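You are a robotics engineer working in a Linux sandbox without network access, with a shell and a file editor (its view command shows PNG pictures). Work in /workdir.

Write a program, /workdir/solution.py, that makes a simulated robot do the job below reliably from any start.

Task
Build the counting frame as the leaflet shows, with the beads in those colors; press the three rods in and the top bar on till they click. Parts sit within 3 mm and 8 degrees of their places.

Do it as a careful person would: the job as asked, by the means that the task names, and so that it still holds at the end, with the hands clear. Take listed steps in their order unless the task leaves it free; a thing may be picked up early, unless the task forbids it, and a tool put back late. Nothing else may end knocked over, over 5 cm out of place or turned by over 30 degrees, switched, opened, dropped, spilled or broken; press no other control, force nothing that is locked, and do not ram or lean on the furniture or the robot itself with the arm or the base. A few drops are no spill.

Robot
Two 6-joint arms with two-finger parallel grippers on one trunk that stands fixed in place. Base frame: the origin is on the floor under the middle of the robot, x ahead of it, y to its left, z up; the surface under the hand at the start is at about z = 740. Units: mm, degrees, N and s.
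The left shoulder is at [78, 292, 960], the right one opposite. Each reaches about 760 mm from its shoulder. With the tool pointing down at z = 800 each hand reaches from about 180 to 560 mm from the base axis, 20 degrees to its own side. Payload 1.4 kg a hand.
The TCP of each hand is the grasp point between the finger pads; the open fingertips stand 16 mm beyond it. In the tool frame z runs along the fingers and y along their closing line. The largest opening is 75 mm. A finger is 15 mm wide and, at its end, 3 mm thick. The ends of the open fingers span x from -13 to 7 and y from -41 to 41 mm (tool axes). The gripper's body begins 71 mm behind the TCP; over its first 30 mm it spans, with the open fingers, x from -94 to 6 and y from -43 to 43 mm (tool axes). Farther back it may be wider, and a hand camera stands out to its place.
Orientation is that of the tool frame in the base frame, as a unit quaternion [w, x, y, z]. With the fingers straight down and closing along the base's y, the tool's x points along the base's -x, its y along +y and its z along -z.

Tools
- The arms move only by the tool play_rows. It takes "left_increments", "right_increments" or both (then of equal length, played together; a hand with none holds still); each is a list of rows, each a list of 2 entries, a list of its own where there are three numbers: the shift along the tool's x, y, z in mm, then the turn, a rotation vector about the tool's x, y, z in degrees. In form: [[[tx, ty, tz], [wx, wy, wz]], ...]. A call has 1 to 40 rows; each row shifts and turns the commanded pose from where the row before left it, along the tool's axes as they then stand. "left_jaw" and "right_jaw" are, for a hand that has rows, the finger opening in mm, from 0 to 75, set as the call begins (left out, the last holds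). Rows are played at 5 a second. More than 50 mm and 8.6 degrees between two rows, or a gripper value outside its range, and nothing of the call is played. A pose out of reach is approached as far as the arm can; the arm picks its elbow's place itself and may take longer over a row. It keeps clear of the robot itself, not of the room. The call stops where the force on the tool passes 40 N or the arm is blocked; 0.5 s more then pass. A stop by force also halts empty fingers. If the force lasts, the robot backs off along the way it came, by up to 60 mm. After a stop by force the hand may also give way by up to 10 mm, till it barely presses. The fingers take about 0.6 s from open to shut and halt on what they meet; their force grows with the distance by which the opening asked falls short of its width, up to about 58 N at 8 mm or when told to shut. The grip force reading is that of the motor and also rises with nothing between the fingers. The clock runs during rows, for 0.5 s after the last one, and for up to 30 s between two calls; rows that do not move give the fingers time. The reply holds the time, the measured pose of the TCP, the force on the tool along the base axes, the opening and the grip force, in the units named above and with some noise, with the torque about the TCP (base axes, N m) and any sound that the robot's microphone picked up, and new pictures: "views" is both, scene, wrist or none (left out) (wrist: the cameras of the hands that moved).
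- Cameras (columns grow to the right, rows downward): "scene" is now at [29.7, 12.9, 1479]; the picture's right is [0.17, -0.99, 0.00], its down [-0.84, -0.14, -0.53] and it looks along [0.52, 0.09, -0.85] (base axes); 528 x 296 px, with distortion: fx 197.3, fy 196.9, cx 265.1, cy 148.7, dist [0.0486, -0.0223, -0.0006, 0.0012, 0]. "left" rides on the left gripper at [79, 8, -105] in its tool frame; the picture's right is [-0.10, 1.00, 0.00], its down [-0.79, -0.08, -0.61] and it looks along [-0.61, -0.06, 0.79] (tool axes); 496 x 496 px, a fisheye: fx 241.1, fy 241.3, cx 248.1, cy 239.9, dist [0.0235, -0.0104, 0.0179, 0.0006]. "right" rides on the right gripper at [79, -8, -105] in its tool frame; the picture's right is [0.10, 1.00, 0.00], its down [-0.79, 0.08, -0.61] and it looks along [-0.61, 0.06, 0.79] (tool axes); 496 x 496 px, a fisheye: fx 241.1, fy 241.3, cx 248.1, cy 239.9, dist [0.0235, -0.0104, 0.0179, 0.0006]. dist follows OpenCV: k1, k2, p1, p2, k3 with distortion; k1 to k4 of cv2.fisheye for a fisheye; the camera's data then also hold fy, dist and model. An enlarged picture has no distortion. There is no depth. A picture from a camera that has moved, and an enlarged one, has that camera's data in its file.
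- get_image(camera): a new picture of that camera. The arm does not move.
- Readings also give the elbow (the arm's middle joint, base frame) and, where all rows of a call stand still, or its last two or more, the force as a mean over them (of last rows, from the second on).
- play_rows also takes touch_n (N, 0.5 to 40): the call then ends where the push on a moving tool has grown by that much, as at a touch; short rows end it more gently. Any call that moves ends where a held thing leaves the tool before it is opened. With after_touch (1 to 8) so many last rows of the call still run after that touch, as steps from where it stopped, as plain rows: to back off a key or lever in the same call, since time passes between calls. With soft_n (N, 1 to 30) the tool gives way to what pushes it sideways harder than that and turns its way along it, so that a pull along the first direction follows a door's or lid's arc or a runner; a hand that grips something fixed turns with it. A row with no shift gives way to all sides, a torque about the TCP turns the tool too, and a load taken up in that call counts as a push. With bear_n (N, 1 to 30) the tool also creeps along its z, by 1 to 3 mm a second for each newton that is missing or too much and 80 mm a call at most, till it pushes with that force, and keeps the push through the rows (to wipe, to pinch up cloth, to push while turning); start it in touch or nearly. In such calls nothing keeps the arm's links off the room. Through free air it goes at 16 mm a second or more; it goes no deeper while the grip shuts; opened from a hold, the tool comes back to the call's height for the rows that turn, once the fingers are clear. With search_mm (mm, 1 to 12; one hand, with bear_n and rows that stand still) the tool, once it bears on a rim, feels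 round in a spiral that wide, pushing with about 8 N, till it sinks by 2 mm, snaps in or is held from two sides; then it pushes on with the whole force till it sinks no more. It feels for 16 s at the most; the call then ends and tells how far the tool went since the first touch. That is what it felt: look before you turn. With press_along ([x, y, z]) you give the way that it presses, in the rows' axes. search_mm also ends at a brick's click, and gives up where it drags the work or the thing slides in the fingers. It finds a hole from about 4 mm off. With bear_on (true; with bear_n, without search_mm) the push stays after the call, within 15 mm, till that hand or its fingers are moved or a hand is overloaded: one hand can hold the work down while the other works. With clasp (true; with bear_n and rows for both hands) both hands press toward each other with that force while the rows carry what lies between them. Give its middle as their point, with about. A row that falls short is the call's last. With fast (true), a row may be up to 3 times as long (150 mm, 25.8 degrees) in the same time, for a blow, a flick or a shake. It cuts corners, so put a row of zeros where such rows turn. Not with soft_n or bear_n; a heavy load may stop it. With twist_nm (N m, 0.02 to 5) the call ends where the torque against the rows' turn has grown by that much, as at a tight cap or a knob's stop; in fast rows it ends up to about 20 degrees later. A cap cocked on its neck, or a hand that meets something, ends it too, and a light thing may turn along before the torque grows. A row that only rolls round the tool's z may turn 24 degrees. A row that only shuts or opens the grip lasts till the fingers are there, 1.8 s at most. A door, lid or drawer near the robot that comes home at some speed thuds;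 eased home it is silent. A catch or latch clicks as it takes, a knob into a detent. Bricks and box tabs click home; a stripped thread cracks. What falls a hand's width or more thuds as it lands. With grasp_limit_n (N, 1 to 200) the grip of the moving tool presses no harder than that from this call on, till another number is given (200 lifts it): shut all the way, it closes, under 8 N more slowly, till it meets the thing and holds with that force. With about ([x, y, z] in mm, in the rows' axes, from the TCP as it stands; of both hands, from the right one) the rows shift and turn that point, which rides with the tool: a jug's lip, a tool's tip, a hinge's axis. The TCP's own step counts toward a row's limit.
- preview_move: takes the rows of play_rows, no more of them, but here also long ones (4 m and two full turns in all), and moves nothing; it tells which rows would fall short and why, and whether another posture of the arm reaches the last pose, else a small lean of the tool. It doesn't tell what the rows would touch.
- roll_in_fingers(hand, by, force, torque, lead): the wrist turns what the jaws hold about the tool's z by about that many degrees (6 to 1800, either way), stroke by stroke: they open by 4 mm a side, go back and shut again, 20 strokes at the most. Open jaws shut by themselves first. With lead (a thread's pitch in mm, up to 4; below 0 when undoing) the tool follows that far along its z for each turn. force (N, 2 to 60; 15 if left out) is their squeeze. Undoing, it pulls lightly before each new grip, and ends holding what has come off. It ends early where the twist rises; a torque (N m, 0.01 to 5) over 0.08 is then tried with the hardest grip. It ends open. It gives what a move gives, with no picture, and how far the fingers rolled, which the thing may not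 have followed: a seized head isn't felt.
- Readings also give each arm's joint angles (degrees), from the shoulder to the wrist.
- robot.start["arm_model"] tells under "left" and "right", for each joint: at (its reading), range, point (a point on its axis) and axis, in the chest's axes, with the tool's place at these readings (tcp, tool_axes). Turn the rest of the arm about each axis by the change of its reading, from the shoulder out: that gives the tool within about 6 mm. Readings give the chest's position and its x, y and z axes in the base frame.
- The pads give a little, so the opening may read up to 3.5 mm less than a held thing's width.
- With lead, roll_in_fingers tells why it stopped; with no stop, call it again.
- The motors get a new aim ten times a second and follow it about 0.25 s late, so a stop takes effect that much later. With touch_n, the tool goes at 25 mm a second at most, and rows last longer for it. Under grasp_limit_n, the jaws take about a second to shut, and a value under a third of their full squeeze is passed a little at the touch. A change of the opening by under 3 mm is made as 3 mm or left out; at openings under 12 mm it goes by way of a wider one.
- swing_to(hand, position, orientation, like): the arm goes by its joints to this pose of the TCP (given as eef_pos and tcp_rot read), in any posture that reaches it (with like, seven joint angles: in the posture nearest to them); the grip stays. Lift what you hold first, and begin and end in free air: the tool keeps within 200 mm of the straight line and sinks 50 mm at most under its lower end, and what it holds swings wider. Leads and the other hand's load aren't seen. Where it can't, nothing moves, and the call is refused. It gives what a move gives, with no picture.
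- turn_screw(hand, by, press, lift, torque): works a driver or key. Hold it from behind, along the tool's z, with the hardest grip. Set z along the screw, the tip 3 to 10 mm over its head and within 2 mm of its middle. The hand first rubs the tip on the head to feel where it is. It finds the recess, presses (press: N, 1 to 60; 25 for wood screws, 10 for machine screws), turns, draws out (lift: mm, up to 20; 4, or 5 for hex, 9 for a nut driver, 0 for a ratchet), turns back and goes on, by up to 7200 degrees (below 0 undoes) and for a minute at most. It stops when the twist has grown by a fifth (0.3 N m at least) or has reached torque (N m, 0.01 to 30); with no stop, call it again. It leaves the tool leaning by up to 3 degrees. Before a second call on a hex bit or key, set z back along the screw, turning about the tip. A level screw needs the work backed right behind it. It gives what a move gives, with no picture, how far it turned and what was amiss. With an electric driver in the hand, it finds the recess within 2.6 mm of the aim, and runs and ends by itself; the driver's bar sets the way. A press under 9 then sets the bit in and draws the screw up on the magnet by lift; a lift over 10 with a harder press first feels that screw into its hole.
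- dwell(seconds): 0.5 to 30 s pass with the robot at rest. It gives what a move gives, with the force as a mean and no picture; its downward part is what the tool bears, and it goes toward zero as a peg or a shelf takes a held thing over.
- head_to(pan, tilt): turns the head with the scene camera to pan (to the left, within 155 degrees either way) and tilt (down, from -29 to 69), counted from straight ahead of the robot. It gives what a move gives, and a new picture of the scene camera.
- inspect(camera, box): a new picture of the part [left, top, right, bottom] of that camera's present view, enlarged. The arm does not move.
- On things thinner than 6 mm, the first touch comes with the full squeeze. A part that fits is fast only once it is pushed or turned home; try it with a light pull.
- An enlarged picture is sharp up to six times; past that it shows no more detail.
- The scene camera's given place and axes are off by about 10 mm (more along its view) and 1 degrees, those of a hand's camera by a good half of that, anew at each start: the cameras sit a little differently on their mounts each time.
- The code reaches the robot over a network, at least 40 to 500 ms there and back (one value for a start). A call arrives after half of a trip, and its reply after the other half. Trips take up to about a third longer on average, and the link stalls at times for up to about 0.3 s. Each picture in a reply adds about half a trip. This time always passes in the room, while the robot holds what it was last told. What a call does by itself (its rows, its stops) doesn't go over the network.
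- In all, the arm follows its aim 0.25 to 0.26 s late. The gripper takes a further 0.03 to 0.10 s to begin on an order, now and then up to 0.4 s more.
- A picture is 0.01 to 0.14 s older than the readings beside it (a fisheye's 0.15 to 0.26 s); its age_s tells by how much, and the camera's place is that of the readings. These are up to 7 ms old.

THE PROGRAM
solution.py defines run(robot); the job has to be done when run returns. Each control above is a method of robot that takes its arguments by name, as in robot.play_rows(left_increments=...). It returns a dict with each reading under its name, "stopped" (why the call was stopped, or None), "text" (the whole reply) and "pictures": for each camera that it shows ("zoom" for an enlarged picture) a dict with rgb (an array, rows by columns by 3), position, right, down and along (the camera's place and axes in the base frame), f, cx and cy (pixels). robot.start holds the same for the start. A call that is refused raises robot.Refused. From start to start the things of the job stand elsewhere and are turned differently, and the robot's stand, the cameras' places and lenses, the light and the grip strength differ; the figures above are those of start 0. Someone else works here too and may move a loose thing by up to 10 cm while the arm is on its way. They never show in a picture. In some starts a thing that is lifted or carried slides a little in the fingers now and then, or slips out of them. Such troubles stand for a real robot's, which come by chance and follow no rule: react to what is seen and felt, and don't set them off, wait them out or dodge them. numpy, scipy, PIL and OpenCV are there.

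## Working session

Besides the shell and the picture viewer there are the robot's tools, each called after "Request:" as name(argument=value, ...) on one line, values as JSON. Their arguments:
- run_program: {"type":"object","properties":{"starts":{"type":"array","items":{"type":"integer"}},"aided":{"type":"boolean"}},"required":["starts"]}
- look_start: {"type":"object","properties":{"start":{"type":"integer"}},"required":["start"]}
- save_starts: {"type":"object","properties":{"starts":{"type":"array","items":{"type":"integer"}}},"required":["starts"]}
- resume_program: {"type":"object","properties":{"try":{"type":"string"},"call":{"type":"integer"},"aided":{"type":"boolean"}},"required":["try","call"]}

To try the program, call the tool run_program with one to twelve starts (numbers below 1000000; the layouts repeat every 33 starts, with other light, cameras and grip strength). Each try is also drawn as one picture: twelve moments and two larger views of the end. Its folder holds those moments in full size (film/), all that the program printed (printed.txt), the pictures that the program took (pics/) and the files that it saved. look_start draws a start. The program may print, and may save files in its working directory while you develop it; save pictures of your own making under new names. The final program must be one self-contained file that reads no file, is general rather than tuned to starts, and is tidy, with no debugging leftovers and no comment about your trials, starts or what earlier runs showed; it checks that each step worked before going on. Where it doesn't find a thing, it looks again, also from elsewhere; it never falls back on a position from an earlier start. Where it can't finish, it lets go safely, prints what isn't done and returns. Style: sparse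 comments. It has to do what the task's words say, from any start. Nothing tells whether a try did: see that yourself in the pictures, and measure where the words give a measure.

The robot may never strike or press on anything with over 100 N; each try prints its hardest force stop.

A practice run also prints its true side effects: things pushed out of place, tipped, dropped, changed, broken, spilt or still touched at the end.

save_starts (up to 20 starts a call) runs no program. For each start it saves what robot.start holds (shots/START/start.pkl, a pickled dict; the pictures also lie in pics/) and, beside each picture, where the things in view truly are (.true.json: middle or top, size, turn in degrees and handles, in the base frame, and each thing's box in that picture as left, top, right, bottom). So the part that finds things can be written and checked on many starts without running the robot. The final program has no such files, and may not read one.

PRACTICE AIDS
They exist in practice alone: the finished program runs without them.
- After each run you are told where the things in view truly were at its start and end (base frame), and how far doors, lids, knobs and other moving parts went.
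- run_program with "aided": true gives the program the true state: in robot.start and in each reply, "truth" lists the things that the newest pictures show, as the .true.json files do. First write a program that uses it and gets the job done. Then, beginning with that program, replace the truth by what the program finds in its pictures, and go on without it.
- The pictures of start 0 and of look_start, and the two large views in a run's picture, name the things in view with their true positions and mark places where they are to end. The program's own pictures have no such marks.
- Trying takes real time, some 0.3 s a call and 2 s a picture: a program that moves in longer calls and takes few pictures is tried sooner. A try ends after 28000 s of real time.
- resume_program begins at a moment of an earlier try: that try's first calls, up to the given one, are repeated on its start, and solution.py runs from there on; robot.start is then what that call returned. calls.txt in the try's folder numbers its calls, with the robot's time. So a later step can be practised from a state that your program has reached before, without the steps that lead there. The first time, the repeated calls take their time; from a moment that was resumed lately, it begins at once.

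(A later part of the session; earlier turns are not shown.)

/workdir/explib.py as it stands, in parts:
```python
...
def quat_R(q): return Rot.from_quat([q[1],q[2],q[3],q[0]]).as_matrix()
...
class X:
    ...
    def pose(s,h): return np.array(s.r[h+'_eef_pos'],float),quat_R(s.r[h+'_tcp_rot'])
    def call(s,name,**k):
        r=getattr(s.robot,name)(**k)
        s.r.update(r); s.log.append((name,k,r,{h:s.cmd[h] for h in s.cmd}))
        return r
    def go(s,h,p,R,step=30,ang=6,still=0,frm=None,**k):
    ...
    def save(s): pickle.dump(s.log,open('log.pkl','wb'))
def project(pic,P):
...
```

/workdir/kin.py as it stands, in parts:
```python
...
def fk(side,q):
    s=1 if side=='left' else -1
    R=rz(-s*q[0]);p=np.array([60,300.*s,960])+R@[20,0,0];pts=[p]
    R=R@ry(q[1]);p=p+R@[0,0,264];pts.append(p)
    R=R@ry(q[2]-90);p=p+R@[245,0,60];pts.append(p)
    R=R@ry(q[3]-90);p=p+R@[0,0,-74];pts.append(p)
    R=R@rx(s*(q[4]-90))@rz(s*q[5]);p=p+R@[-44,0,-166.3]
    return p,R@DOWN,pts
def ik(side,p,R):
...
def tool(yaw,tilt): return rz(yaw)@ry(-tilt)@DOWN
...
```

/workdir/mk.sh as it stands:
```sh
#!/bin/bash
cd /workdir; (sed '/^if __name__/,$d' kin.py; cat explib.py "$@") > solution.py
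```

View /workdir/tmp/m.png

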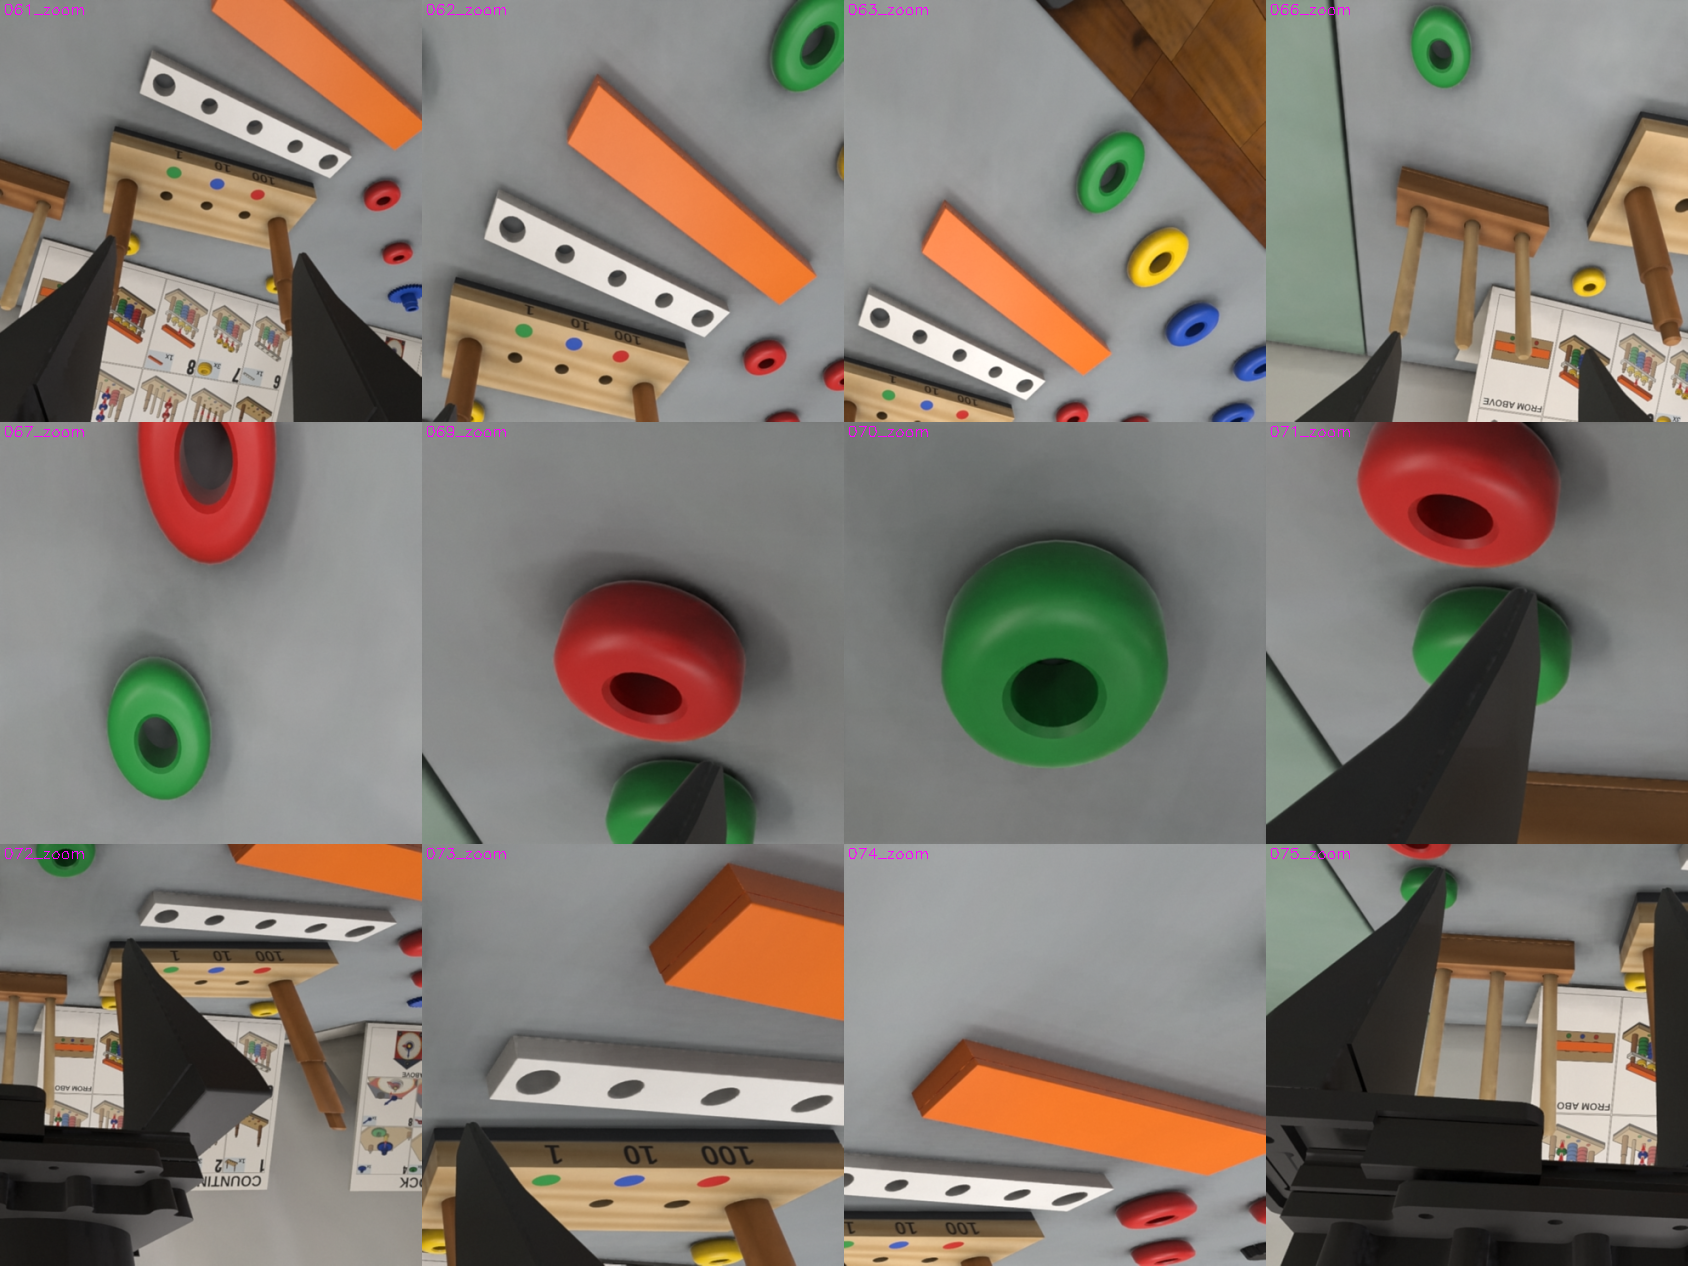

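```bash
cd /workdir; cat > an1.py <<'E'
import sys,pickle,json,cv2
exec(open('kin.py').read().split("if __name__")[0]); exec(open('explib.py').read())
from scipy.optimize import least_squares
log=pickle.load(open(sys.argv[1]+'/log.pkl','rb')); st=sys.argv[2]
T=[t for t in json.load(open(f'shots/{st}/pics/000_scene.true.json'))['things'] if 'bead' in t['name']]
HUE={'red':0,'yellow':25,'green':66,'blue':113}
def blobs(rgb):
    hsv=cv2.cvtColor(rgb,cv2.COLOR_RGB2HSV).astype(int);out=[]
    for c,h in HUE.items():
        m=(np.abs((hsv[...,0]-h+90)%180-90)<(5 if c in('red','yellow') else 12))&(hsv[...,1]>(150 if c=='yellow' else 100))&(hsv[...,2]>40)
        cs,_=cv2.findContours(m.astype(np.uint8),cv2.RETR_EXTERNAL,cv2.CHAIN_APPROX_NONE)
        for k in cs:
            a=cv2.contourArea(k)
            if a>50 and a>0.92*cv2.contourArea(cv2.convexHull(k)):
                M=cv2.moments(k);out.append((c,np.array([M['m10'],M['m01']])/M['m00'],a))
    return out
def moved(pic,v):
    R=Rot.from_rotvec(np.radians(v[3:])).as_matrix();p=dict(pic)
    p['position']=pic['position']+v[:3]
    for k in('right','down','along'): p[k]=R@pic[k]
    return p
res=[]
for name,k,r,cmd in log:
    for h in('left','right'):
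        if h in r['pictures'] and name=='play_rows':
            pic=r['pictures'][h];B=blobs(pic['rgb']);v=np.zeros(6)
            for thr in(45,25,8,3):
                p=moved(pic,v);pr=[]
                for t in T:
                    uv=project(p,t['centre'])[0];a=241*17/np.linalg.norm(t['centre']-p['position'])
                    c=[(np.linalg.norm(b[1]-uv),b[1]) for b in B if b[0] in t['name'] and .5<b[2]/(np.pi*a*a)<1.4]
                    if c:
                        d,b=min(c,key=lambda z:z[0])
                        if d<thr: pr.append((t['centre'],b))
                if len(pr)<5: break
                P=np.array([a for a,b in pr]);U=np.array([b for a,b in pr])
                s=least_squares(lambda v:(project(moved(pic,v),P)-U).ravel(),v,loss='cauchy',f_scale=thr/6);v=s.x
            else:
                R=Rot.from_rotvec(np.radians(v[3:])).as_matrix();tcp=np.array(r[h+'_eef_pos'])
                dt=pic['position']+v[:3]+R@(tcp-pic['position'])-tcp
                Rt=quat_R(r[h+'_tcp_rot'])
                print(h[0],len(pr),'%.2f'%np.sqrt((s.fun**2).mean()),np.delete(r[h+'_joint angles'],2).round(),'dcam',v[:3],'dtcp',dt,'rot',v[3:],'tool',Rt.T@v[3:])
                res.append((h,np.delete(r[h+'_joint angles'],2),dt,v[3:],ik(h,*cmd[h])[0],len(pr)))
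pickle.dump(res,open('tmp/err.pkl','wb'))
E
python3 an1.py runs/005_start0 0
```

```text
r 9 0.66 [ 37.  34.  67.  67. 114.  62.] dcam [-1.4 -1.8 -1.3] dtcp [-2.3 -0.5 -3.9] rot [ 1.5  0.7 -0.1] tool [-0.8  1.3  0.6]
r 10 0.16 [ 16.  24.  86.  40.  80. -16.] dcam [ 0.2 -0.9 -2.3] dtcp [0.3 0.4 0. ] rot [ 0.7 -0.8  0.4] tool [-0.3 -1.1 -0.3]
r 14 0.18 [ 12.   5. 111.  54.  90.   6.] dcam [-1.5 -1.2 -3.6] dtcp [-0.4  1.1 -1.8] rot [ 1.3 -0.8  0.2] tool [-1.2 -0.9 -0. ]
r 11 0.38 [50. 17. 94. 51. 91.  3.] dcam [-0.9  1.1 -3.9] dtcp [-1.   1.9 -3.1] rot [ 0.6  0.1 -0. ] tool [-0.5 -0.4  0.2]
r 11 0.21 [  2.   5.  99.  63.  76. -48.] dcam [-0.4 -0.7 -4.2] dtcp [ 1.5  0.7 -0.9] rot [ 1.  -1.7  0.1] tool [ 0.6 -1.8 -0.4]
r 11 0.17 [ 29.  36.  63.  68.  83. -28.] dcam [-1.1 -0.6 -4.8] dtcp [ 0.1  0.7 -2.6] rot [ 1.  -0.8 -0.1] tool [ 0.1 -1.3  0. ]
r 15 0.25 [ 33.  22.  82.  72.  85. -48.] dcam [-2.3  0.3 -6. ] dtcp [-0.5  2.4 -3.8] rot [ 1.3 -0.9 -0.2] tool [ 0.7 -1.5  0.2]
r 13 0.17 [31. 40. 57. 76. 92. 20.] dcam [-2.  -0.4 -3.9] dtcp [-2.2  1.8 -3.4] rot [1.1 0.1 0.3] tool [-1.2 -0.2 -0.1]
r 7 0.52 [ 34.  47.  46.  71. 111.  50.] dcam [-1.8 -0.1 -2.1] dtcp [-2.4  0.6 -3.6] rot [ 1.   0.5 -0.1] tool [-0.6  0.8  0.5]
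r 11 0.15 [29. 28. 78. 81. 86. 31.] dcam [-2.1  0.7 -4.8] dtcp [-1.5  3.1 -4.3] rot [ 1.3 -0.3 -0.2] tool [-1.4 -0.2  0. ]
r 10 0.31 [39. 44. 68. 64. 90.  0.] dcam [-1.3 -1.  -6.3] dtcp [-0.4  0.3 -4.9] rot [ 1.  -0.3 -0.4] tool [-0.6 -0.8  0.4]
r 6 1.47 [  7.  24.  82.  71.  78. -77.] dcam [ -0.7 -26.9 -37.4] dtcp [  2.4 -15.8 -22.1] rot [ 8.3 -0.4 -1.4] tool [-0.1 -8.3  1.4]
r 15 0.21 [ 24.  20.  82.  74.  80. -60.] dcam [-1.5 -0.4 -6.1] dtcp [ 0.6  1.7 -3.7] rot [ 1.4 -1.3 -0.1] tool [ 1.1 -1.5 -0.1]
r 11 0.26 [ 25.  42.  53.  78.  84. -40.] dcam [-1.4 -1.9 -6.1] dtcp [ 0.4 -0.1 -3.6] rot [ 1.2 -1.  -0.2] tool [ 0.4 -1.5  0.1]
r 6 0.75 [ 17.  23.  80.  58. 102.  31.] dcam [-3.6 -4.3 -1. ] dtcp [-3.  -0.3 -1.2] rot [ 1.8 -0.2  1. ] tool [-2.   0.2 -0.2]
r 6 1.08 [ -3.  32.  72.  67.  57. -74.] dcam [-13.4 -22.  -15.5] dtcp [ -7.3 -19.3  -0.4] rot [ 6.  -4.2 -1.7] tool [ 2.9 -6.9  0.2]
r 8 0.33 [ 31.  22.  79.  65. 108.  54.] dcam [-2.6 -2.5 -1.2] dtcp [-2.9 -0.5 -2.9] rot [1.7 0.3 0. ] tool [-1.3  1.   0.5]
r 5 0.47 [ 15.  31.  94.  58.  95. -55.] dcam [-10.7  -7.2 -14.2] dtcp [-3.  -0.8 -8.8] rot [ 3.5 -3.5 -0.8] tool [ 2.1 -4.4  1. ]
r 11 0.17 [32. 31. 66. 82. 90. -5.] dcam [-2.  -1.3 -6.2] dtcp [-1.1  0.2 -4.7] rot [ 1.1 -0.4 -0.3] tool [-0.6 -0.9  0.3]
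r 9 0.87 [  8.  16. 109.  52.  91.  23.] dcam [-1.7 -2.9 -3.2] dtcp [-0.6  0.2 -2.7] rot [ 1.6 -0.6  0.2] tool [-1.7 -0.2 -0.1]
r 14 0.44 [ 24.  37.  61.  79.  89. -13.] dcam [-1.7 -2.2 -6.1] dtcp [-0.2 -0.6 -4.2] rot [ 1.1 -0.7 -0.3] tool [-0.5 -1.2  0.3]
r 12 0.23 [ 17.  17.  95.  65.  84. -68.] dcam [-1.8  0.6 -5.2] dtcp [ 0.7  2.8 -3. ] rot [ 1.3 -1.5  0. ] tool [ 1.4 -1.5 -0.2]
r 11 0.13 [33. 28. 78. 54. 94. 13.] dcam [-1.9 -1.2 -4. ] dtcp [-1.6  0.  -2.7] rot [ 0.9 -0.3  0. ] tool [-0.8 -0.6  0.3]
r 5 0.17 [12. 36. 67. 52. 91.  2.] dcam [-1.3 -2.1 -2.3] dtcp [-0.8 -0.5 -0.6] rot [ 0.8 -0.7  0.3] tool [-0.8 -0.8 -0. ]
r 6 0.31 [ 21.  23. 117.  17.  98.  19.] dcam [ 1.1 -3.6 -1.7] dtcp [ 1.  -1.9 -1.7] rot [1.2 0.1 0.2] tool [-1.2  0.1  0.3]
l 13 0.16 [20. 27. 73. 72. 94. 32.] dcam [-6.  -2.9  2.7] dtcp [-6.2 -1.5  2.6] rot [ 1.7  0.3 -0.8] tool [-1.6 -0.1  1.1]
l 11 0.17 [ 42.  23. 103.  51.  90.  -6.] dcam [-4.1  3.3  3.2] dtcp [-2.9  6.5  1.7] rot [ 2.2 -1.2 -0.8] tool [-2.3  0.8  1. ]
l 7 0.11 [ 14.  36.  65.  83.  96. -60.] dcam [-0.9 -3.8  7.7] dtcp [-1.4 -0.4  5.7] rot [ 1.9 -0.6 -1.4] tool [-1.2  1.6  1.3]
l 8 0.11 [ 27.  18.  98.  51.  69. -57.] dcam [-1.   7.6  3.5] dtcp [-0.7  9.6 -0.1] rot [ 1.8 -0.9 -0.3] tool [-0.8  1.7  0.7]
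l 11 0.16 [ 39.  24.  78.  67.  82. -36.] dcam [-3.3  5.5  3.5] dtcp [-2.6  8.   0.6] rot [ 1.9 -1.3 -0.7] tool [-1.5  1.5  1.1]
l 8 0.18 [  6.  -2. 130.  24.  96.  12.] dcam [-7.7 -4.   1.6] dtcp [-8.1 -3.7  0.8] rot [ 1.6  0.5 -0.6] tool [-1.2  0.3  1.3]
l 13 0.16 [ 13.  32.  64.  74.  68. -66.] dcam [-3.3  6.6  3.6] dtcp [-3.1  8.3  0.8] rot [ 1.5 -0.9 -0.4] tool [-0.8  1.3  0.8]
l 8 0.13 [ 30.  42.  53.  64.  82. -20.] dcam [-5.3  4.2  2.1] dtcp [-5.3  6.1 -0.5] rot [ 2.1 -0.7 -0.5] tool [-1.5  1.2  1.1]
l 13 0.16 [36. 11. 94. 59. 89. -1.] dcam [-6.5  2.5  2. ] dtcp [-6.1  4.7  0.4] rot [ 2.2 -0.8 -0.6] tool [-2.   0.7  1.2]
l 10 0.17 [ 39.   2. 118.  40. 118.  53.] dcam [-5.8 -2.8 -1.6] dtcp [-5.7 -1.8 -0.6] rot [ 2.2  0.1 -0.3] tool [-1.6 -0.6  1.5]
l 14 0.16 [ 42.  27.  80.  62. 102.  48.] dcam [-7.2 -3.1 -0.2] dtcp [-6.9 -1.6  0.4] rot [ 2.3 -0.2 -0.9] tool [-1.9 -0.4  1.5]
l 14 0.16 [  3.  12.  99.  48.  80. -25.] dcam [-7.5  0.2  3. ] dtcp [-8.1  1.3  1.1] rot [ 1.7 -0.  -0.6] tool [-1.2  0.9  1.1]
l 9 0.41 [ 40.  35.  88.  63.  91. -17.] dcam [-2.8  2.3  4.2] dtcp [-1.6  5.   3. ] rot [ 1.7 -1.2 -1.1] tool [-2.   0.8  0.9]
l 9 0.29 [  6.  12. 107.  55.  67. -72.] dcam [-3.3  4.1  4. ] dtcp [-3.8  5.7  1.3] rot [ 1.5 -0.8 -0.8] tool [-0.7  1.3  1.1]
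l 11 0.21 [ 26.  39.  58.  79.  88. -25.] dcam [-4.3  2.9  4.4] dtcp [-4.3  5.1  2.8] rot [ 1.7 -0.6 -0.8] tool [-1.5  0.9  1. ]
l 9 0.19 [37. 20. 91. 36. 94.  7.] dcam [-6.6  3.2 -0.7] dtcp [-6.6  4.4 -2.8] rot [ 2.4 -0.4 -0.3] tool [-1.7  0.8  1.5]
l 13 0.13 [  3. -10. 120.  45.  79. -22.] dcam [-7.9  0.6  2.3] dtcp [-8.3  1.6  0.6] rot [ 1.8 -0.1 -0.5] tool [-1.2  0.7  1.2]
l 7 0.17 [ 22.  14.  92.  53. 109.  41.] dcam [-7.1 -3.8 -0.2] dtcp [-7.2 -2.9  0.3] rot [ 1.9  0.4 -0.4] tool [-1.5 -0.3  1.3]
l 12 0.17 [ 36.  26.  72.  71.  85. -27.] dcam [-5.   4.7  3.6] dtcp [-4.1  7.4  1.2] rot [ 2.1 -1.2 -0.6] tool [-1.8  1.3  1. ]
l 9 0.19 [  6.  12. 120.  32.  72. -46.] dcam [-5.6  2.6  3.7] dtcp [-5.9  4.1  1.1] rot [ 1.8 -0.5 -0.5] tool [-1.1  1.2  1.1]
l 13 0.19 [25. 44. 72. 73. 88.  5.] dcam [-2.7 -0.3  4. ] dtcp [-2.3  1.7  3.8] rot [ 1.5 -0.5 -1.2] tool [-1.8  0.   0.9]
l 13 0.53 [  8.  19.  96.  46.  71. -43.] dcam [-5.7  2.8  3.1] dtcp [-6.2  4.1  0.5] rot [ 1.8 -0.4 -0.6] tool [-1.   1.2  1.1]
```

```bash
cd /workdir; cat > an2.py <<'E'
import pickle,sys
exec(open('kin.py').read().split("if __name__")[0])
np.set_printoptions(precision=2,suppress=True,linewidth=200)
from scipy.optimize import least_squares
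res=pickle.load(open('tmp/err.pkl','rb'))
def grav(h,q):
    def U(q):
        p,R,pts=fk(h,q); w=p-R[:,2]*130-44*R[:,0]
        return (1.2*(pts[0][2]+pts[1][2])/2+1.0*(pts[1][2]+pts[2][2])/2+.45*pts[2][2]+.4*pts[3][2]+.9*w[2])*9.81e-3
    return np.array([(U(q+np.eye(6)[i]*.1)-U(q))/np.radians(.1) for i in range(6)])
for h in('left','right'):
    D=[r for r in res if r[0]==h and r[5]>=7]
    G=[grav(h,r[1]) for r in D]
    for use in('o','om','omg','omgb'):
        def f(v):
            out=[]
            for r,g in zip(D,G):
                q=r[1];dq=v[:6]-('g' in use)*v[12:18]*g+('b' in use)*v[18:24]*np.tanh((r[4]-q)/.1)
                p0,R0,_=fk(h,q);p,R,_=fk(h,q+dq)
                if 'm' in use:
                    p=p+R@v[6:9];R=R@Rot.from_rotvec(np.radians(v[9:12])).as_matrix()
                out.append(np.r_[p-p0-r[2],(np.degrees(Rot.from_matrix(R@R0.T).as_rotvec())-r[3])*3])
            return np.r_[np.ravel(out),v*np.r_[[.2]*6,[.1]*3,[.8]*3,[1]*6,[.5]*6]]
        s=least_squares(f,np.zeros(24),loss='soft_l1')
        e=s.fun[:-24].reshape(-1,6)/[1,1,1,3,3,3]
        print(h,use,np.sqrt((e**2).mean(0)),s.x)
E
python3 an2.py
```

```text
left o [1.84 4.02 1.47 0.31 0.46 0.2 ] [ 0.58 -1.1   1.22  0.28  1.78 -0.55  0.    0.    0.    0.    0.    0.    0.    0.    0.    0.    0.    0.    0.    0.    0.    0.    0.    0.  ]
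left om [1.04 1.81 0.86 0.26 0.17 0.2 ] [ 0.36  0.23  0.17 -0.02  1.15 -0.73  5.3  -1.81 -5.23 -0.72  0.21  0.07  0.    0.    0.    0.    0.    0.    0.    0.    0.    0.    0.    0.  ]
left omg [0.77 1.85 0.81 0.26 0.12 0.19] [ 0.34 -0.12 -0.94 -0.    1.18 -0.74  5.54 -2.01 -4.14 -0.66  0.25  0.07 -0.    0.03  0.17  0.55 -0.22  0.    0.    0.    0.    0.    0.    0.  ]
left omgb [0.74 1.2  0.77 0.26 0.12 0.14] [ 0.46 -0.13 -1.48  0.13  1.19 -0.7   5.54 -2.08 -4.02 -0.7   0.21  0.07 -0.    0.04  0.25  0.43 -0.21 -0.   -0.23  0.03  0.07  0.02 -0.09 -0.12]
right o [1.67 1.14 1.33 0.27 0.54 0.19] [-0.29 -0.7   1.76 -1.84 -0.97 -0.15  0.    0.    0.    0.    0.    0.    0.    0.    0.    0.    0.    0.    0.    0.    0.    0.    0.    0.  ]
right om [0.99 1.09 1.45 0.26 0.16 0.17] [-0.27 -0.89  1.21 -1.33 -1.55 -0.16  1.79 -1.82  3.35  0.78  0.22  0.01  0.    0.    0.    0.    0.    0.    0.    0.    0.    0.    0.    0.  ]
right omg [0.79 1.02 0.71 0.21 0.18 0.17] [-0.21 -2.41  1.78 -1.19 -1.43 -0.08  1.77 -2.    5.65  0.63  0.3   0.02 -0.    0.13 -0.13  0.88  0.52  0.    0.    0.    0.    0.    0.    0.  ]
right omgb [0.75 1.06 0.67 0.2  0.18 0.15] [-0.21 -2.42  2.25 -1.36 -1.42 -0.08  1.77 -1.99  4.93  0.64  0.32  0.02  0.    0.13 -0.19  0.78  0.39  0.   -0.03 -0.04 -0.07  0.01 -0.03 -0.03]
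```

```bash
cd /workdir; cat > an3.py <<'E'
import pickle,sys,cv2
exec(open('kin.py').read().split("if __name__")[0]); exec(open('explib.py').read())
exec("def grav"+open('an2.py').read().split("def grav")[1].split("for h in")[0])
log=pickle.load(open(sys.argv[1]+'/log.pkl','rb'))
img=np.full((800,1680,3),255,np.uint8)
for hi,h in enumerate(('left','right')):
    prev=None
    for name,k,r,cmd in log:
        if name!='play_rows' or h+'_increments' not in k: continue
        qc=ik(h,*cmd[h])[0];q=np.delete(r[h+'_joint angles'],2)
        rows=[x for x in k[h+'_increments'] if np.abs(x).max()>0]
        if not rows: continue
        R=cmd[h][1]@Rot.from_rotvec(-np.radians(rows[-1][1])).as_matrix();p=cmd[h][0]-R@rows[-1][0]
        v=qc-ik(h,p,R)[0];g=grav(h,q)
        for j in range(6):
            xx=v[j]*25
            cv2.circle(img,(int(j*280+140+np.clip(xx,-135,135)),int(hi*400+200-(qc-q)[j]*90)),3,(255,0,0) if len(rows)==len(k[h+'_increments']) else (0,0,255),-1)
    for j in range(6):
        cv2.line(img,(j*280+140,0),(j*280+140,800),(150,150,150));cv2.line(img,(j*280,0),(j*280,800),(0,0,0))
    for y in(-2,-1,0,1,2): cv2.line(img,(0,hi*400+200-y*90),(1680,hi*400+200-y*90),(0,0,0) if y==0 else (200,200,200))
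cv2.imwrite('tmp/m.png',img)
E
python3 an3.py runs/005_start0
```

```text
(no output)
```

View /workdir/tmp/m.png

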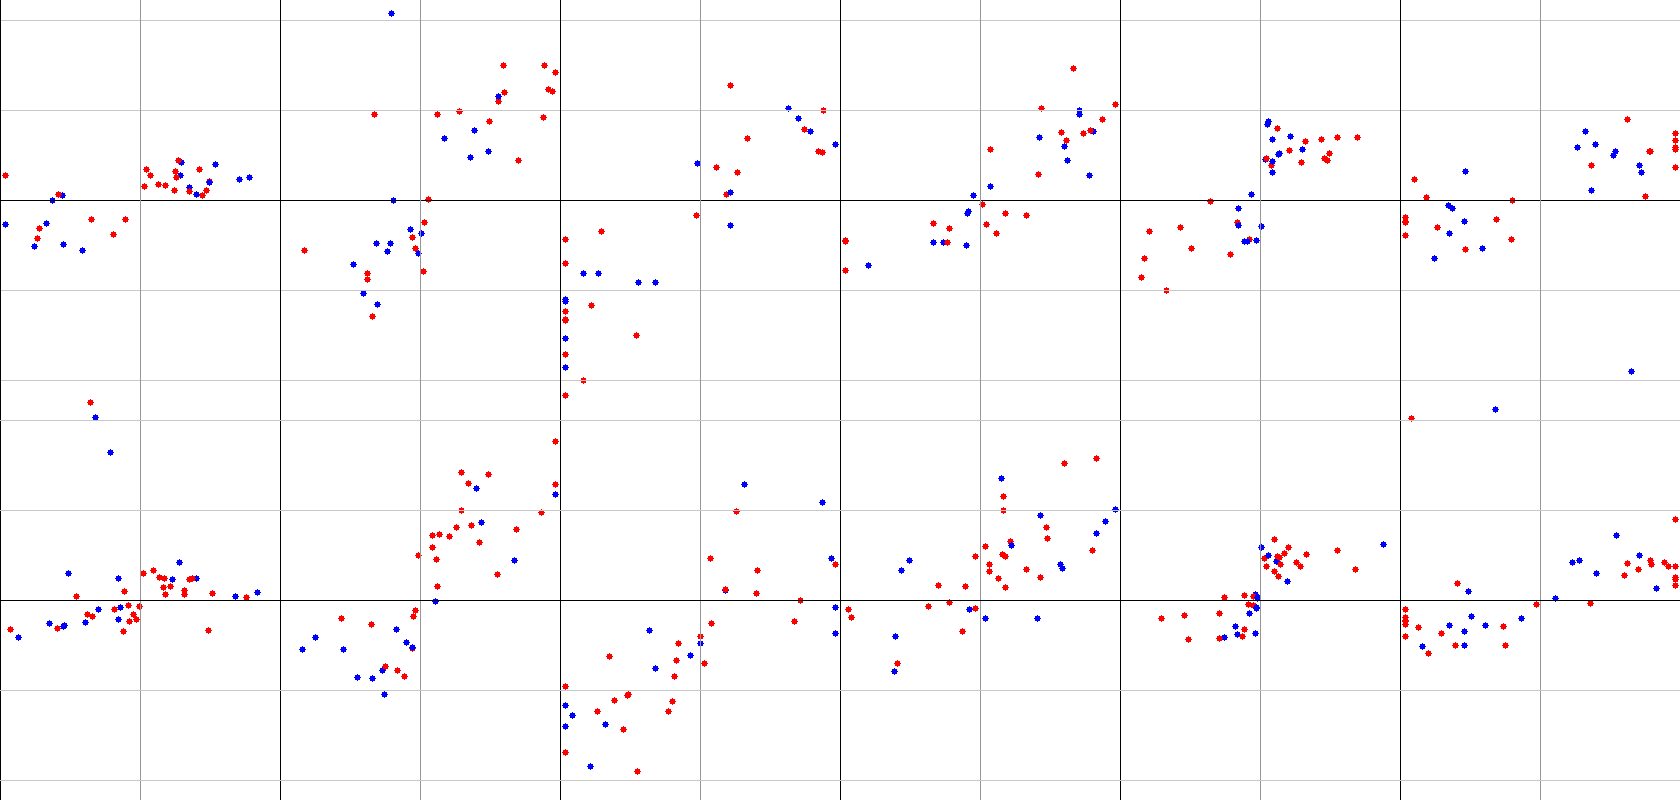

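```bash
cd /workdir; cat > e3.py <<'E'
BAND=np.array([.3,.9,.9,.5,.4,.45])
def rows_for(x,h,poses):
    p0,R0=x.cmd[h];rows=[]
    for p,R in poses:
        rows.append([(R0.T@(p-p0)).tolist(),np.degrees(Rot.from_matrix(R0.T@R).as_rotvec()).tolist()]);p0,R0=p,R
    x.cmd[h]=(p0,R0)
    return rows
def playq(x,h,qs,**k):
    return x.call('play_rows',**{h+'_increments':rows_for(x,h,[fk(h,q)[:2] for q in qs])},**k)
def qread(x,h): return ik(h,*x.pose(h))[0]
def rq(x,h): return np.delete(np.array(x.r[h+'_joint angles']),2)
def run(robot):
    x=X(robot);h='right'
    rng=np.random.default_rng(1)
    x.go(h,[380,-150,950],tool(40,10))
    for mode in('plain','d1','d2','d3','band'):
        E=[]
        for i in range(6):
            p=np.array([380,-100,920])+rng.uniform(-30,30,3);R=tool(60+rng.uniform(-10,10),20+rng.uniform(-5,5))
            x.go(h,p,R);qt=ik(h,p,R)[0];qc=qt.copy();e=[];last=np.sign(qt-rq(x,h))
            for it in range(4):
                if mode=='plain': qc=qc+(qt-rq(x,h));playq(x,h,[qc,qc])
                elif mode=='band':
                    d=qt-rq(x,h);sg=np.where(np.abs(d)>.12,np.sign(d),last)
                    qc=qc+d*(np.abs(d)>.12)+(sg-last)*BAND*.8;last=sg;playq(x,h,[qc,qc])
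                else:
                    if it: qc=qc+(qt-rq(x,h))
                    amp={'d1':np.linspace(2.5,0,9)*(-1)**np.arange(9),'d2':np.repeat(np.linspace(1.8,0,7)*(-1)**np.arange(7),2),'d3':np.linspace(2.0,0,16)*(-1)**np.arange(16)}[mode]
                    playq(x,h,[qc+a*BAND*[1,1,-1,1,1,1] for a in amp])
                e.append(np.linalg.norm(fk(h,rq(x,h))[0]-p))
                if it==0: q0=qt-rq(x,h)
            E.append(e);print(mode,np.array(e),q0,qt-rq(x,h))
        print(mode,'mean',np.mean(E,0))
    x.save()
E
./mk.sh e3.py
```

```text
(no output)
```

Request:
run_program(starts=[0])

```text
start 0: the program ran to its end; ended at 345 s after 151 calls; force stops 0; side effects: none; picture: runs/006_start0/film.png
truly, at the start (base frame, mm): counting frame foot middle [554.0, -1.0, 816.0], turned -83.0 degrees; red bead middle [458.0, 247.0, 748.0], turned 142.0 degrees; red bead middle [476.0, 163.0, 748.0], turned 104.0 degrees; red bead middle [467.0, -234.0, 748.0], turned -144.0 degrees; red bead middle [539.0, 263.0, 748.0], turned -167.0 degrees; blue bead middle [348.0, 266.0, 748.0], turned 99.0 degrees; blue bead middle [368.0, -242.0, 748.0], turned 130.0 degrees; blue bead middle [395.0, 330.0, 748.0], turned 119.0 degrees; blue bead middle [355.0, 166.0, 748.0], turned 140.0 degrees; green bead middle [324.0, 17.0, 748.0], turned 152.0 degrees; green bead middle [415.0, -164.0, 748.0], turned 47.0 degrees; green bead middle [525.0, -238.0, 748.0], turned -179.0 degrees; green bead middle [340.0, -177.0, 748.0], turned 151.0 degrees; yellow bead middle [675.0, -56.0, 748.0], turned -36.0 degrees; yellow bead middle [338.0, 88.0, 748.0], turned -169.0 degrees; yellow bead middle [671.0, 173.0, 748.0], turned 24.0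 degrees
truly, at the end (base frame, mm): counting frame foot middle [554.0, -1.0, 816.0], turned -83.0 degrees; red bead middle [458.0, 247.0, 748.0], turned 142.0 degrees; red bead middle [476.0, 163.0, 748.0], turned 104.0 degrees; red bead middle [467.0, -234.0, 748.0], turned -144.0 degrees; red bead middle [539.0, 263.0, 748.0], turned -167.0 degrees; blue bead middle [348.0, 266.0, 748.0], turned 99.0 degrees; blue bead middle [368.0, -242.0, 748.0], turned 130.0 degrees; blue bead middle [395.0, 330.0, 748.0], turned 119.0 degrees; blue bead middle [355.0, 166.0, 748.0], turned 140.0 degrees; green bead middle [324.0, 17.0, 748.0], turned 152.0 degrees; green bead middle [415.0, -164.0, 748.0], turned 47.0 degrees; green bead middle [525.0, -238.0, 748.0], turned -179.0 degrees; green bead middle [340.0, -177.0, 748.0], turned 151.0 degrees; yellow bead middle [675.0, -56.0, 748.0], turned -36.0 degrees; yellow bead middle [338.0, 88.0, 748.0], turned -169.0 degrees; yellow bead middle [671.0, 173.0, 748.0], turned 24.0 degrees
 -0.  -0.   0.2] [-0.  -0.  -0.1 -0.   0.1  0.1]
plain [2.1 1.6 1.  0.9] [ 0.2 -0.  -0.2 -0.1  0.2  0.1] [-0.1 -0.  -0.2  0.2 -0.2 -0.3]
plain [1.1 0.5 1.8 1.8] [ 0.   0.3 -0.2  0.   0.1  0.2] [ 0.  -0.2 -0.1  0.1  0.1 -0.1]
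plain [1.  3.  3.  3.3] [ 0.1 -0.2  0.4 -0.4  0.2  0.3] [-0.1 -0.1 -0.5  0.3 -0.6 -0.2]
plain mean [1.  1.7 1.8 1.9]
d1 [1.7 1.9 1.2 1.4] [-0.3 -0.3  0.2 -0.1 -0.2  0. ] [ 0.  -0.1 -0.1  0.3  0.   0.1]
d1 [2.2 1.7 2.4 1. ] [-0.2  0.  -0.3  0.3  0.   0. ] [-0.1  0.1 -0.1  0.  -0.2 -0.4]
d1 [2.5 1.8 2.7 1.2] [ 0.  -0.1 -0.3  0.2 -0.   0.1] [ 0.  -0.  -0.2  0.5  0.1 -0.1]
d1 [2.  1.1 1.6 1.1] [-0.  -0.4  0.1  0.1 -0.1 -0. ] [-0.2 -0.1  0.1  0.2 -0.3 -0.2]
d1 [0.9 2.  2.  3. ] [-0.  -0.3  0.3 -0.1 -0.1  0.1] [ 0.1 -0.2  0.4  0.3  0.   0.1]
d1 [4.  2.2 1.9 0.5] [ 0.3 -0.4 -0.2  0.2 -0.1  0.2] [-0.   0.   0.1 -0.  -0.1 -0. ]
d1 mean [2.2 1.8 2.  1.4]
d2 [3.4 2.  1.  0.8] [-0.3 -0.4 -0.2  0.4 -0.2 -0.1] [-0.2 -0.  -0.  -0.  -0.1  0.1]
d2 [2.6 1.3 1.1 2.1] [-0.  -0.2 -0.3  0.3 -0.2  0.1] [-0.  -0.2  0.6 -0.4 -0.1  0. ]
d2 [2.2 1.8 0.3 1.4] [-0.1 -0.4  0.1  0.1 -0.2  0. ] [ 0.1 -0.   0.2  0.   0.1  0.2]
d2 [2.  1.6 0.6 0.4] [ 0.1 -0.  -0.3  0.2 -0.   0.3] [-0.  -0.   0.1 -0.1  0.1 -0.1]
d2 [2.7 0.8 1.1 1.4] [-0.1 -0.3 -0.1  0.4 -0.   0. ] [ 0.   0.1 -0.  -0.3 -0.  -0.1]
d2 [3.1 1.7 1.4 1.7] [ 0.  -0.1 -0.5  0.3 -0.   0.2] [-0.2 -0.1 -0.2  0.2 -0.1 -0.1]
d2 mean [2.6 1.5 0.9 1.3]
d3 [1.9 2.3 0.9 0.8] [-0.1 -0.2 -0.1  0.1 -0.   0.1] [ 0.   0.1 -0.   0.1 -0.   0.1]
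d3 [2.9 1.  1.  1.4] [-0.3 -0.4 -0.1  0.3 -0.2 -0.1] [-0.1 -0.1 -0.1  0.  -0.2 -0.4]
d3 [3.4 1.1 2.8 4.5] [-0.3 -0.5 -0.   0.2 -0.3 -0.3] [ 0.1  0.1 -0.6 -0.2  0.  -0.1]
d3 [2.7 0.9 0.8 0.8] [-0.2 -0.5  0.1 -0.1 -0.1 -0. ] [-0.   0.1  0.  -0.1 -0.  -0. ]
d3 [3.  1.6 3.  1.8] [-0.2 -0.5  0.1 -0.2 -0.1 -0. ] [-0.1  0.1 -0.3  0.1 -0.  -0.1]
d3 [2.1 1.  0.2 0.6] [-0.  -0.3 -0.   0.1 -0.  -0. ] [-0.   0.1 -0.1  0.2 -0.2 -0.1]
d3 mean [2.7 1.3 1.5 1.6]
band [1.3 4.7 4.9 2.6] [-0.  -0.2  0.3 -0.  -0.1 -0.3] [-0.2  0.2 -0.8  0.6 -0.2  0.2]
band [1.  1.3 0.4 2. ] [ 0.1  0.2 -0.3  0.2 -0.1 -0.1] [ 0.1  0.2 -0.3 -0.1  0.1  0.1]
band [2.1 1.9 1.6 2.4] [ 0.  -0.   0.5 -0.3  0.  -0. ] [ 0.  -0.2  0.7 -0.3  0.  -0.1]
band [2.1 3.6 3.1 2.4] [-0.1 -0.5  0.3  0.  -0.1 -0.1] [-0.   0.1 -0.6  0.4  0.2  0. ]
band [2.8 2.8 2.2 3.5] [-0.3 -0.1 -0.1 -0.2 -0.2 -0.4] [-0.2  0.2 -0.6  0.3  0.4  0.2]
band [1.1 4.7 5.7 1.8] [ 0.  -0.1  0.3 -0.1 -0.  -0.1] [-0.1  0.1  0.2 -0.4  0.1 -0.1]
band mean [1.7 3.2 3.  2.4]
```

```bash
cd /workdir; ls
cat > an4.py <<'E'
import pickle,sys,cv2
exec(open('kin.py').read().split("if __name__")[0]); exec(open('explib.py').read())
np.set_printoptions(precision=2)
log=pickle.load(open(sys.argv[1]+'/log.pkl','rb'));h='right'
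for i,(name,k,r,cmd) in enumerate(log):
    if i in range(1,16) or i in range(121,136):
        qc=ik(h,*cmd[h])[0];q=np.delete(r[h+'_joint angles'],2)
        if i in(1,121): q0=q;pq=q;pc=qc
        print(i,'dcmd',qc-pc,'dq',q-pq,'lag',qc-q, np.round(r[h+'_force'])); pq=q;pc=qc
E
python3 an4.py runs/006_start0
```

```text
an1.py
an2.py
an3.py
e1.py
e2.py
e3.py
explib.py
kin.py
kin0.py
mk.sh
mont.py
pics
runs
shots
solution.py
start0
tmp
1 dcmd [0. 0. 0. 0. 0. 0.] dq [0. 0. 0. 0. 0. 0.] lag [ 0.28  0.59  0.32 -0.4  -0.34 -0.35] [-1. -2.  2.]
2 dcmd [ 0.28  0.59  0.32 -0.4  -0.34 -0.35] dq [ 0.2  0.3  0.6 -0.6 -0.3 -0.6] lag [ 0.35  0.88  0.04 -0.2  -0.39 -0.1 ] [ 1. -1.  2.]
3 dcmd [ 0.08  0.29 -0.28  0.2  -0.04  0.25] dq [ 0.   0.6  0.   0.  -0.1  0. ] lag [ 0.43  0.57 -0.24 -0.01 -0.33  0.15] [-1. -1.  0.]
4 dcmd [ 0.08 -0.31 -0.28  0.2   0.06  0.25] dq [ 0.2 -0.1 -0.1  0.1  0.   0.1] lag [ 0.31  0.36 -0.42  0.09 -0.28  0.3 ] [ 0. -0. -0.]
5 dcmd [-0.12 -0.21 -0.18  0.1   0.06  0.15] dq [ 0.   0.1 -0.1  0.1  0.   0. ] lag [ 0.19  0.05 -0.5   0.09 -0.22  0.46] [-2. -2. -2.]
6 dcmd [-0.02 -1.14 -2.35  4.78  3.73  7.43] dq [ 0.  -0.2 -2.1  4.3  3.1  7.3] lag [ 0.17 -0.89 -0.75  0.57  0.41  0.58] [ 3.  1. -2.]
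7 dcmd [ 0.17 -0.89 -0.75  0.57  0.41  0.58] dq [ 0.1 -0.9 -0.8  0.6  0.3  0.8] lag [ 0.23 -0.88 -0.7   0.55  0.53  0.36] [-1. -1. -2.]
8 dcmd [ 0.07  0.01  0.05 -0.03  0.11 -0.22] dq [ 0.   0.  -0.2  0.3  0.2  0. ] lag [ 0.3  -0.87 -0.46  0.22  0.44  0.14] [-0. -1. -2.]
9 dcmd [ 0.07  0.01  0.25 -0.33 -0.09 -0.22] dq [ 0.2 -0.1  0.   0.   0.  -0.1] lag [ 0.16 -0.75 -0.21 -0.1   0.36  0.03] [ 1. -1. -1.]
10 dcmd [-0.13  0.11  0.25 -0.33 -0.09 -0.12] dq [0. 0. 0. 0. 0. 0.] lag [ 0.03 -0.64  0.04 -0.43  0.27 -0.09] [ 1. -0.  0.]
11 dcmd [-4.64  0.8   1.38 -2.2  -4.02 -8.73] dq [-4.6  0.1  1.5 -2.6 -3.3 -8.6] lag [-0.01  0.06 -0.07 -0.03 -0.45 -0.23] [-0. -0.  0.]
12 dcmd [-0.01  0.06 -0.07 -0.03 -0.45 -0.23] dq [ 0.   0.   0.   0.  -0.4 -0.4] lag [-0.02  0.12 -0.15 -0.07 -0.5  -0.05] [ 0.  1. -0.]
13 dcmd [-0.01  0.06 -0.07 -0.03 -0.05  0.17] dq [ 0.   0.   0.   0.  -0.1  0.1] lag [-0.03  0.18 -0.22 -0.1  -0.45  0.02] [-1. -0. -1.]
14 dcmd [-0.01  0.06 -0.07 -0.03  0.05  0.07] dq [0. 0. 0. 0. 0. 0.] lag [-0.04  0.24 -0.3  -0.14 -0.4   0.1 ] [-1. -1.  0.]
15 dcmd [-0.01  0.06 -0.07 -0.03  0.05  0.07] dq [0.  0.1 0.  0.  0.  0. ] lag [-0.05  0.2  -0.37 -0.17 -0.35  0.17] [-3. -1. -0.]
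121 dcmd [0. 0. 0. 0. 0. 0.] dq [0. 0. 0. 0. 0. 0.] lag [ 0.4   0.6  -0.77  0.35  0.2   0.63] [-5. -3. -4.]
122 dcmd [ 0.4   0.6  -0.77  0.35  0.2   0.63] dq [ 0.4  0.8 -1.1  0.4  0.3  0.9] lag [ 0.39  0.41 -0.43  0.3   0.1   0.35] [-4. -4. -1.]
123 dcmd [ 0.   -1.64  1.77  0.    0.   -0.99] dq [ 0.1 -0.2  0.9  0.2  0.  -0.5] lag [ 0.29 -1.03  0.44  0.1   0.1  -0.14] [3. 2. 1.]
124 dcmd [ 0.   -0.   -2.01 -1.05  0.    0.95] dq [ 0.   0.  -1.3 -0.2  0.   0.5] lag [ 0.29 -1.03 -0.26 -0.75  0.1   0.3 ] [-1. -2. -2.]
125 dcmd [-0.    0.    2.17  0.    0.   -0.99] dq [ 0.1 -0.2  1.5 -0.6  0.1 -0.5] lag [ 0.19 -0.83  0.41 -0.15  0.   -0.19] [3. 1. 0.]
126 dcmd [-4.91 -3.64 12.04 -6.23 -0.5  -2.54] dq [-4.5 -2.9 11.1 -5.7 -0.2 -2.5] lag [-0.22 -1.57  1.35 -0.68 -0.3  -0.23] [4. 3. 1.]
127 dcmd [-0.22 -1.57  1.35 -0.68 -0.3  -0.23] dq [-0.3 -1.8  1.7 -0.9 -0.2 -0.1] lag [-0.13 -1.33  1.01 -0.45 -0.39 -0.36] [3. 2. 1.]
128 dcmd [ 0.    1.67 -1.79  1.02  0.   -0.13] dq [ 0.   0.1 -0.1  0.2 -0.1 -0.5] lag [-0.13  0.24 -0.68  0.37 -0.29  0.  ] [-2. -1. -1.]
129 dcmd [-0.    0.13 -0.25 -0.    0.    1.09] dq [ 0.   0.3 -0.4  0.1 -0.1  0.6] lag [-0.13  0.07 -0.53  0.27 -0.19  0.49] [-3. -2. -1.]
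130 dcmd [ 0.   -1.61  1.59  0.    0.   -0.95] dq [ 0.  -0.4  0.5  0.   0.  -0.3] lag [-0.13 -1.14  0.57  0.27 -0.19 -0.16] [4. 2. 0.]
131 dcmd [ 2.86 -1.2  -7.8   6.1  -4.2  -5.95] dq [ 2.3 -1.5 -6.2  5.9 -4.1 -6. ] lag [ 0.43 -0.84 -1.04  0.48 -0.29 -0.11] [-4. -1. -2.]
132 dcmd [ 0.43 -0.84 -1.04  0.48 -0.29  0.  ] dq [ 0.4 -0.8 -1.5  0.8 -0.3 -0.1] lag [ 0.46 -0.87 -0.57  0.15 -0.29 -0.01] [2. 2. 0.]
133 dcmd [-0.    0.    1.9  -1.12  0.   -0.  ] dq [ 0.1 -0.4  1.2 -0.8  0.   0. ] lag [ 0.36 -0.47  0.13 -0.17 -0.29 -0.01] [3. 1. 1.]
134 dcmd [-0.    1.8  -2.18  1.28  0.    0.  ] dq [ 0.1  0.5 -0.7  0.5  0.   0. ] lag [ 0.26  0.83 -1.35  0.61 -0.29 -0.01] [-3. -2. -2.]
135 dcmd [-0.65 -1.58  0.   -0.    0.   -0.  ] dq [-0.2  0.1 -0.7  0.3  0.   0.1] lag [-0.19 -0.85 -0.65  0.31 -0.29 -0.11] [-0.  0. -2.]
```

```bash
cd /workdir; cat > an5.py <<'E'
import pickle,json,cv2,numpy as np
np.set_printoptions(precision=2,suppress=True,linewidth=200)
img=np.full((700,1440,3),255,np.uint8)
for i in range(20):
    d=pickle.load(open(f'shots/{i}/start.pkl','rb'));o=[]
    for c in('scene','left','right'):
        rgb=d['pictures'][c]['rgb'].astype(np.float32)
        mx=rgb.max(2);mn=rgb.min(2);m=(mx>70)&(mx<245)&((mx-mn)<.2*mx)
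        g=np.median(rgb[m]/rgb[m].mean(1,keepdims=True),0)
        o.append(np.r_[g,np.median(mx[m])])
        hsv=cv2.cvtColor(cv2.GaussianBlur(rgb,(0,0),.7)/g/255,cv2.COLOR_RGB2HSV)
        if c!='scene':
            gx=cv2.morphologyEx(hsv[...,1],cv2.MORPH_GRADIENT,np.ones((3,3)))
            k=(hsv[...,2]>.2)&(gx<.12)
            for (h,s,v),col in list(zip(hsv[k],rgb[k]))[::5]:
                img[int(min(s,1)*690):int(min(s,1)*690)+2,int((h+30)%360*4):int((h+30)%360*4)+2]=col[::-1]
    print(i,*o)
for h in range(0,330,10): cv2.putText(img,str(h),((h+30)*4-8,695),0,.35,(0,0,0))
for s in range(10): cv2.putText(img,str(s/10),(0,s*69+5),0,.4,(0,0,0))
cv2.imwrite('tmp/m.png',img)
E
python3 an5.py
```

```text
0 [  1.02   1.     0.98 143.  ] [  0.99   1.     0.98 141.  ] [  0.97   1.06   0.96 158.  ]
1 [  1.     1.01   0.98 163.  ] [  1.     1.01   0.99 151.  ] [  0.96   1.02   1.   148.  ]
2 [  1.01   1.01   0.97 150.  ] [  0.97   1.     1.03 163.  ] [  1.01   1.     0.97 153.  ]
3 [  1.01   1.03   0.96 144.  ] [  0.94   1.03   1.03 157.  ] [  0.98   1.03   0.97 168.  ]
4 [  0.98   1.01   1.   158.  ] [  0.99   1.01   0.98 129.  ] [  1.     1.     0.97 132.  ]
5 [  1.     1.01   0.98 189.  ] [  0.99   1.01   1.   177.  ] [  0.94   1.04   1.   178.  ]
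6 [  1.02   1.01   0.96 146.  ] [  1.04   1.01   0.95 153.  ] [  0.99   1.02   0.96 155.  ]
7 [  0.96   1.01   1.03 164.  ] [  0.96   1.01   1.04 167.  ] [  0.95   1.02   1.01 177.  ]
8 [  1.     1.01   0.98 153.  ] [  0.97   1.02   1.   152.  ] [  1.01   1.01   0.95 182.  ]
9 [  1.02   1.03   0.93 167.  ] [  0.98   1.02   0.99 142.  ] [  1.     1.02   0.95 154.  ]
10 [  1.02   1.01   0.96 135.  ] [  1.01   1.01   0.98 162.  ] [  1.     1.01   0.96 159.  ]
11 [  1.02   1.03   0.96 156.  ] [  1.03   1.02   0.96 159.  ] [  0.97   1.02   0.98 171.  ]
12 [  1.05   1.01   0.94 140.  ] [  1.     1.01   0.99 140.  ] [  1.     1.01   0.96 176.  ]
13 [  1.06   1.     0.94 139.  ] [  1.06   1.     0.93 153.  ] [  1.07   1.     0.92 156.  ]
14 [  1.03   1.02   0.94 154.  ] [  1.01   1.02   0.97 142.  ] [  0.93   1.03   1.01 174.  ]
15 [  1.01   1.02   0.97 152.  ] [  0.95   1.02   1.02 132.  ] [  0.98   1.02   0.97 163.  ]
16 [  1.07   1.01   0.92 147.  ] [  0.96   1.02   1.02 164.  ] [  1.02   1.01   0.96 162.  ]
17 [  1.02   1.     0.97 140.  ] [  0.99   1.01   0.99 158.  ] [  0.97   1.07   0.97 136.  ]
18 [  1.04   1.01   0.93 151.  ] [  1.05   1.01   0.94 168.  ] [  1.01   1.02   0.94 146.  ]
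19 [  1.     0.99   0.99 160.  ] [  0.96   1.01   1.03 126.  ] [  0.99   1.     0.98 115.  ]
```

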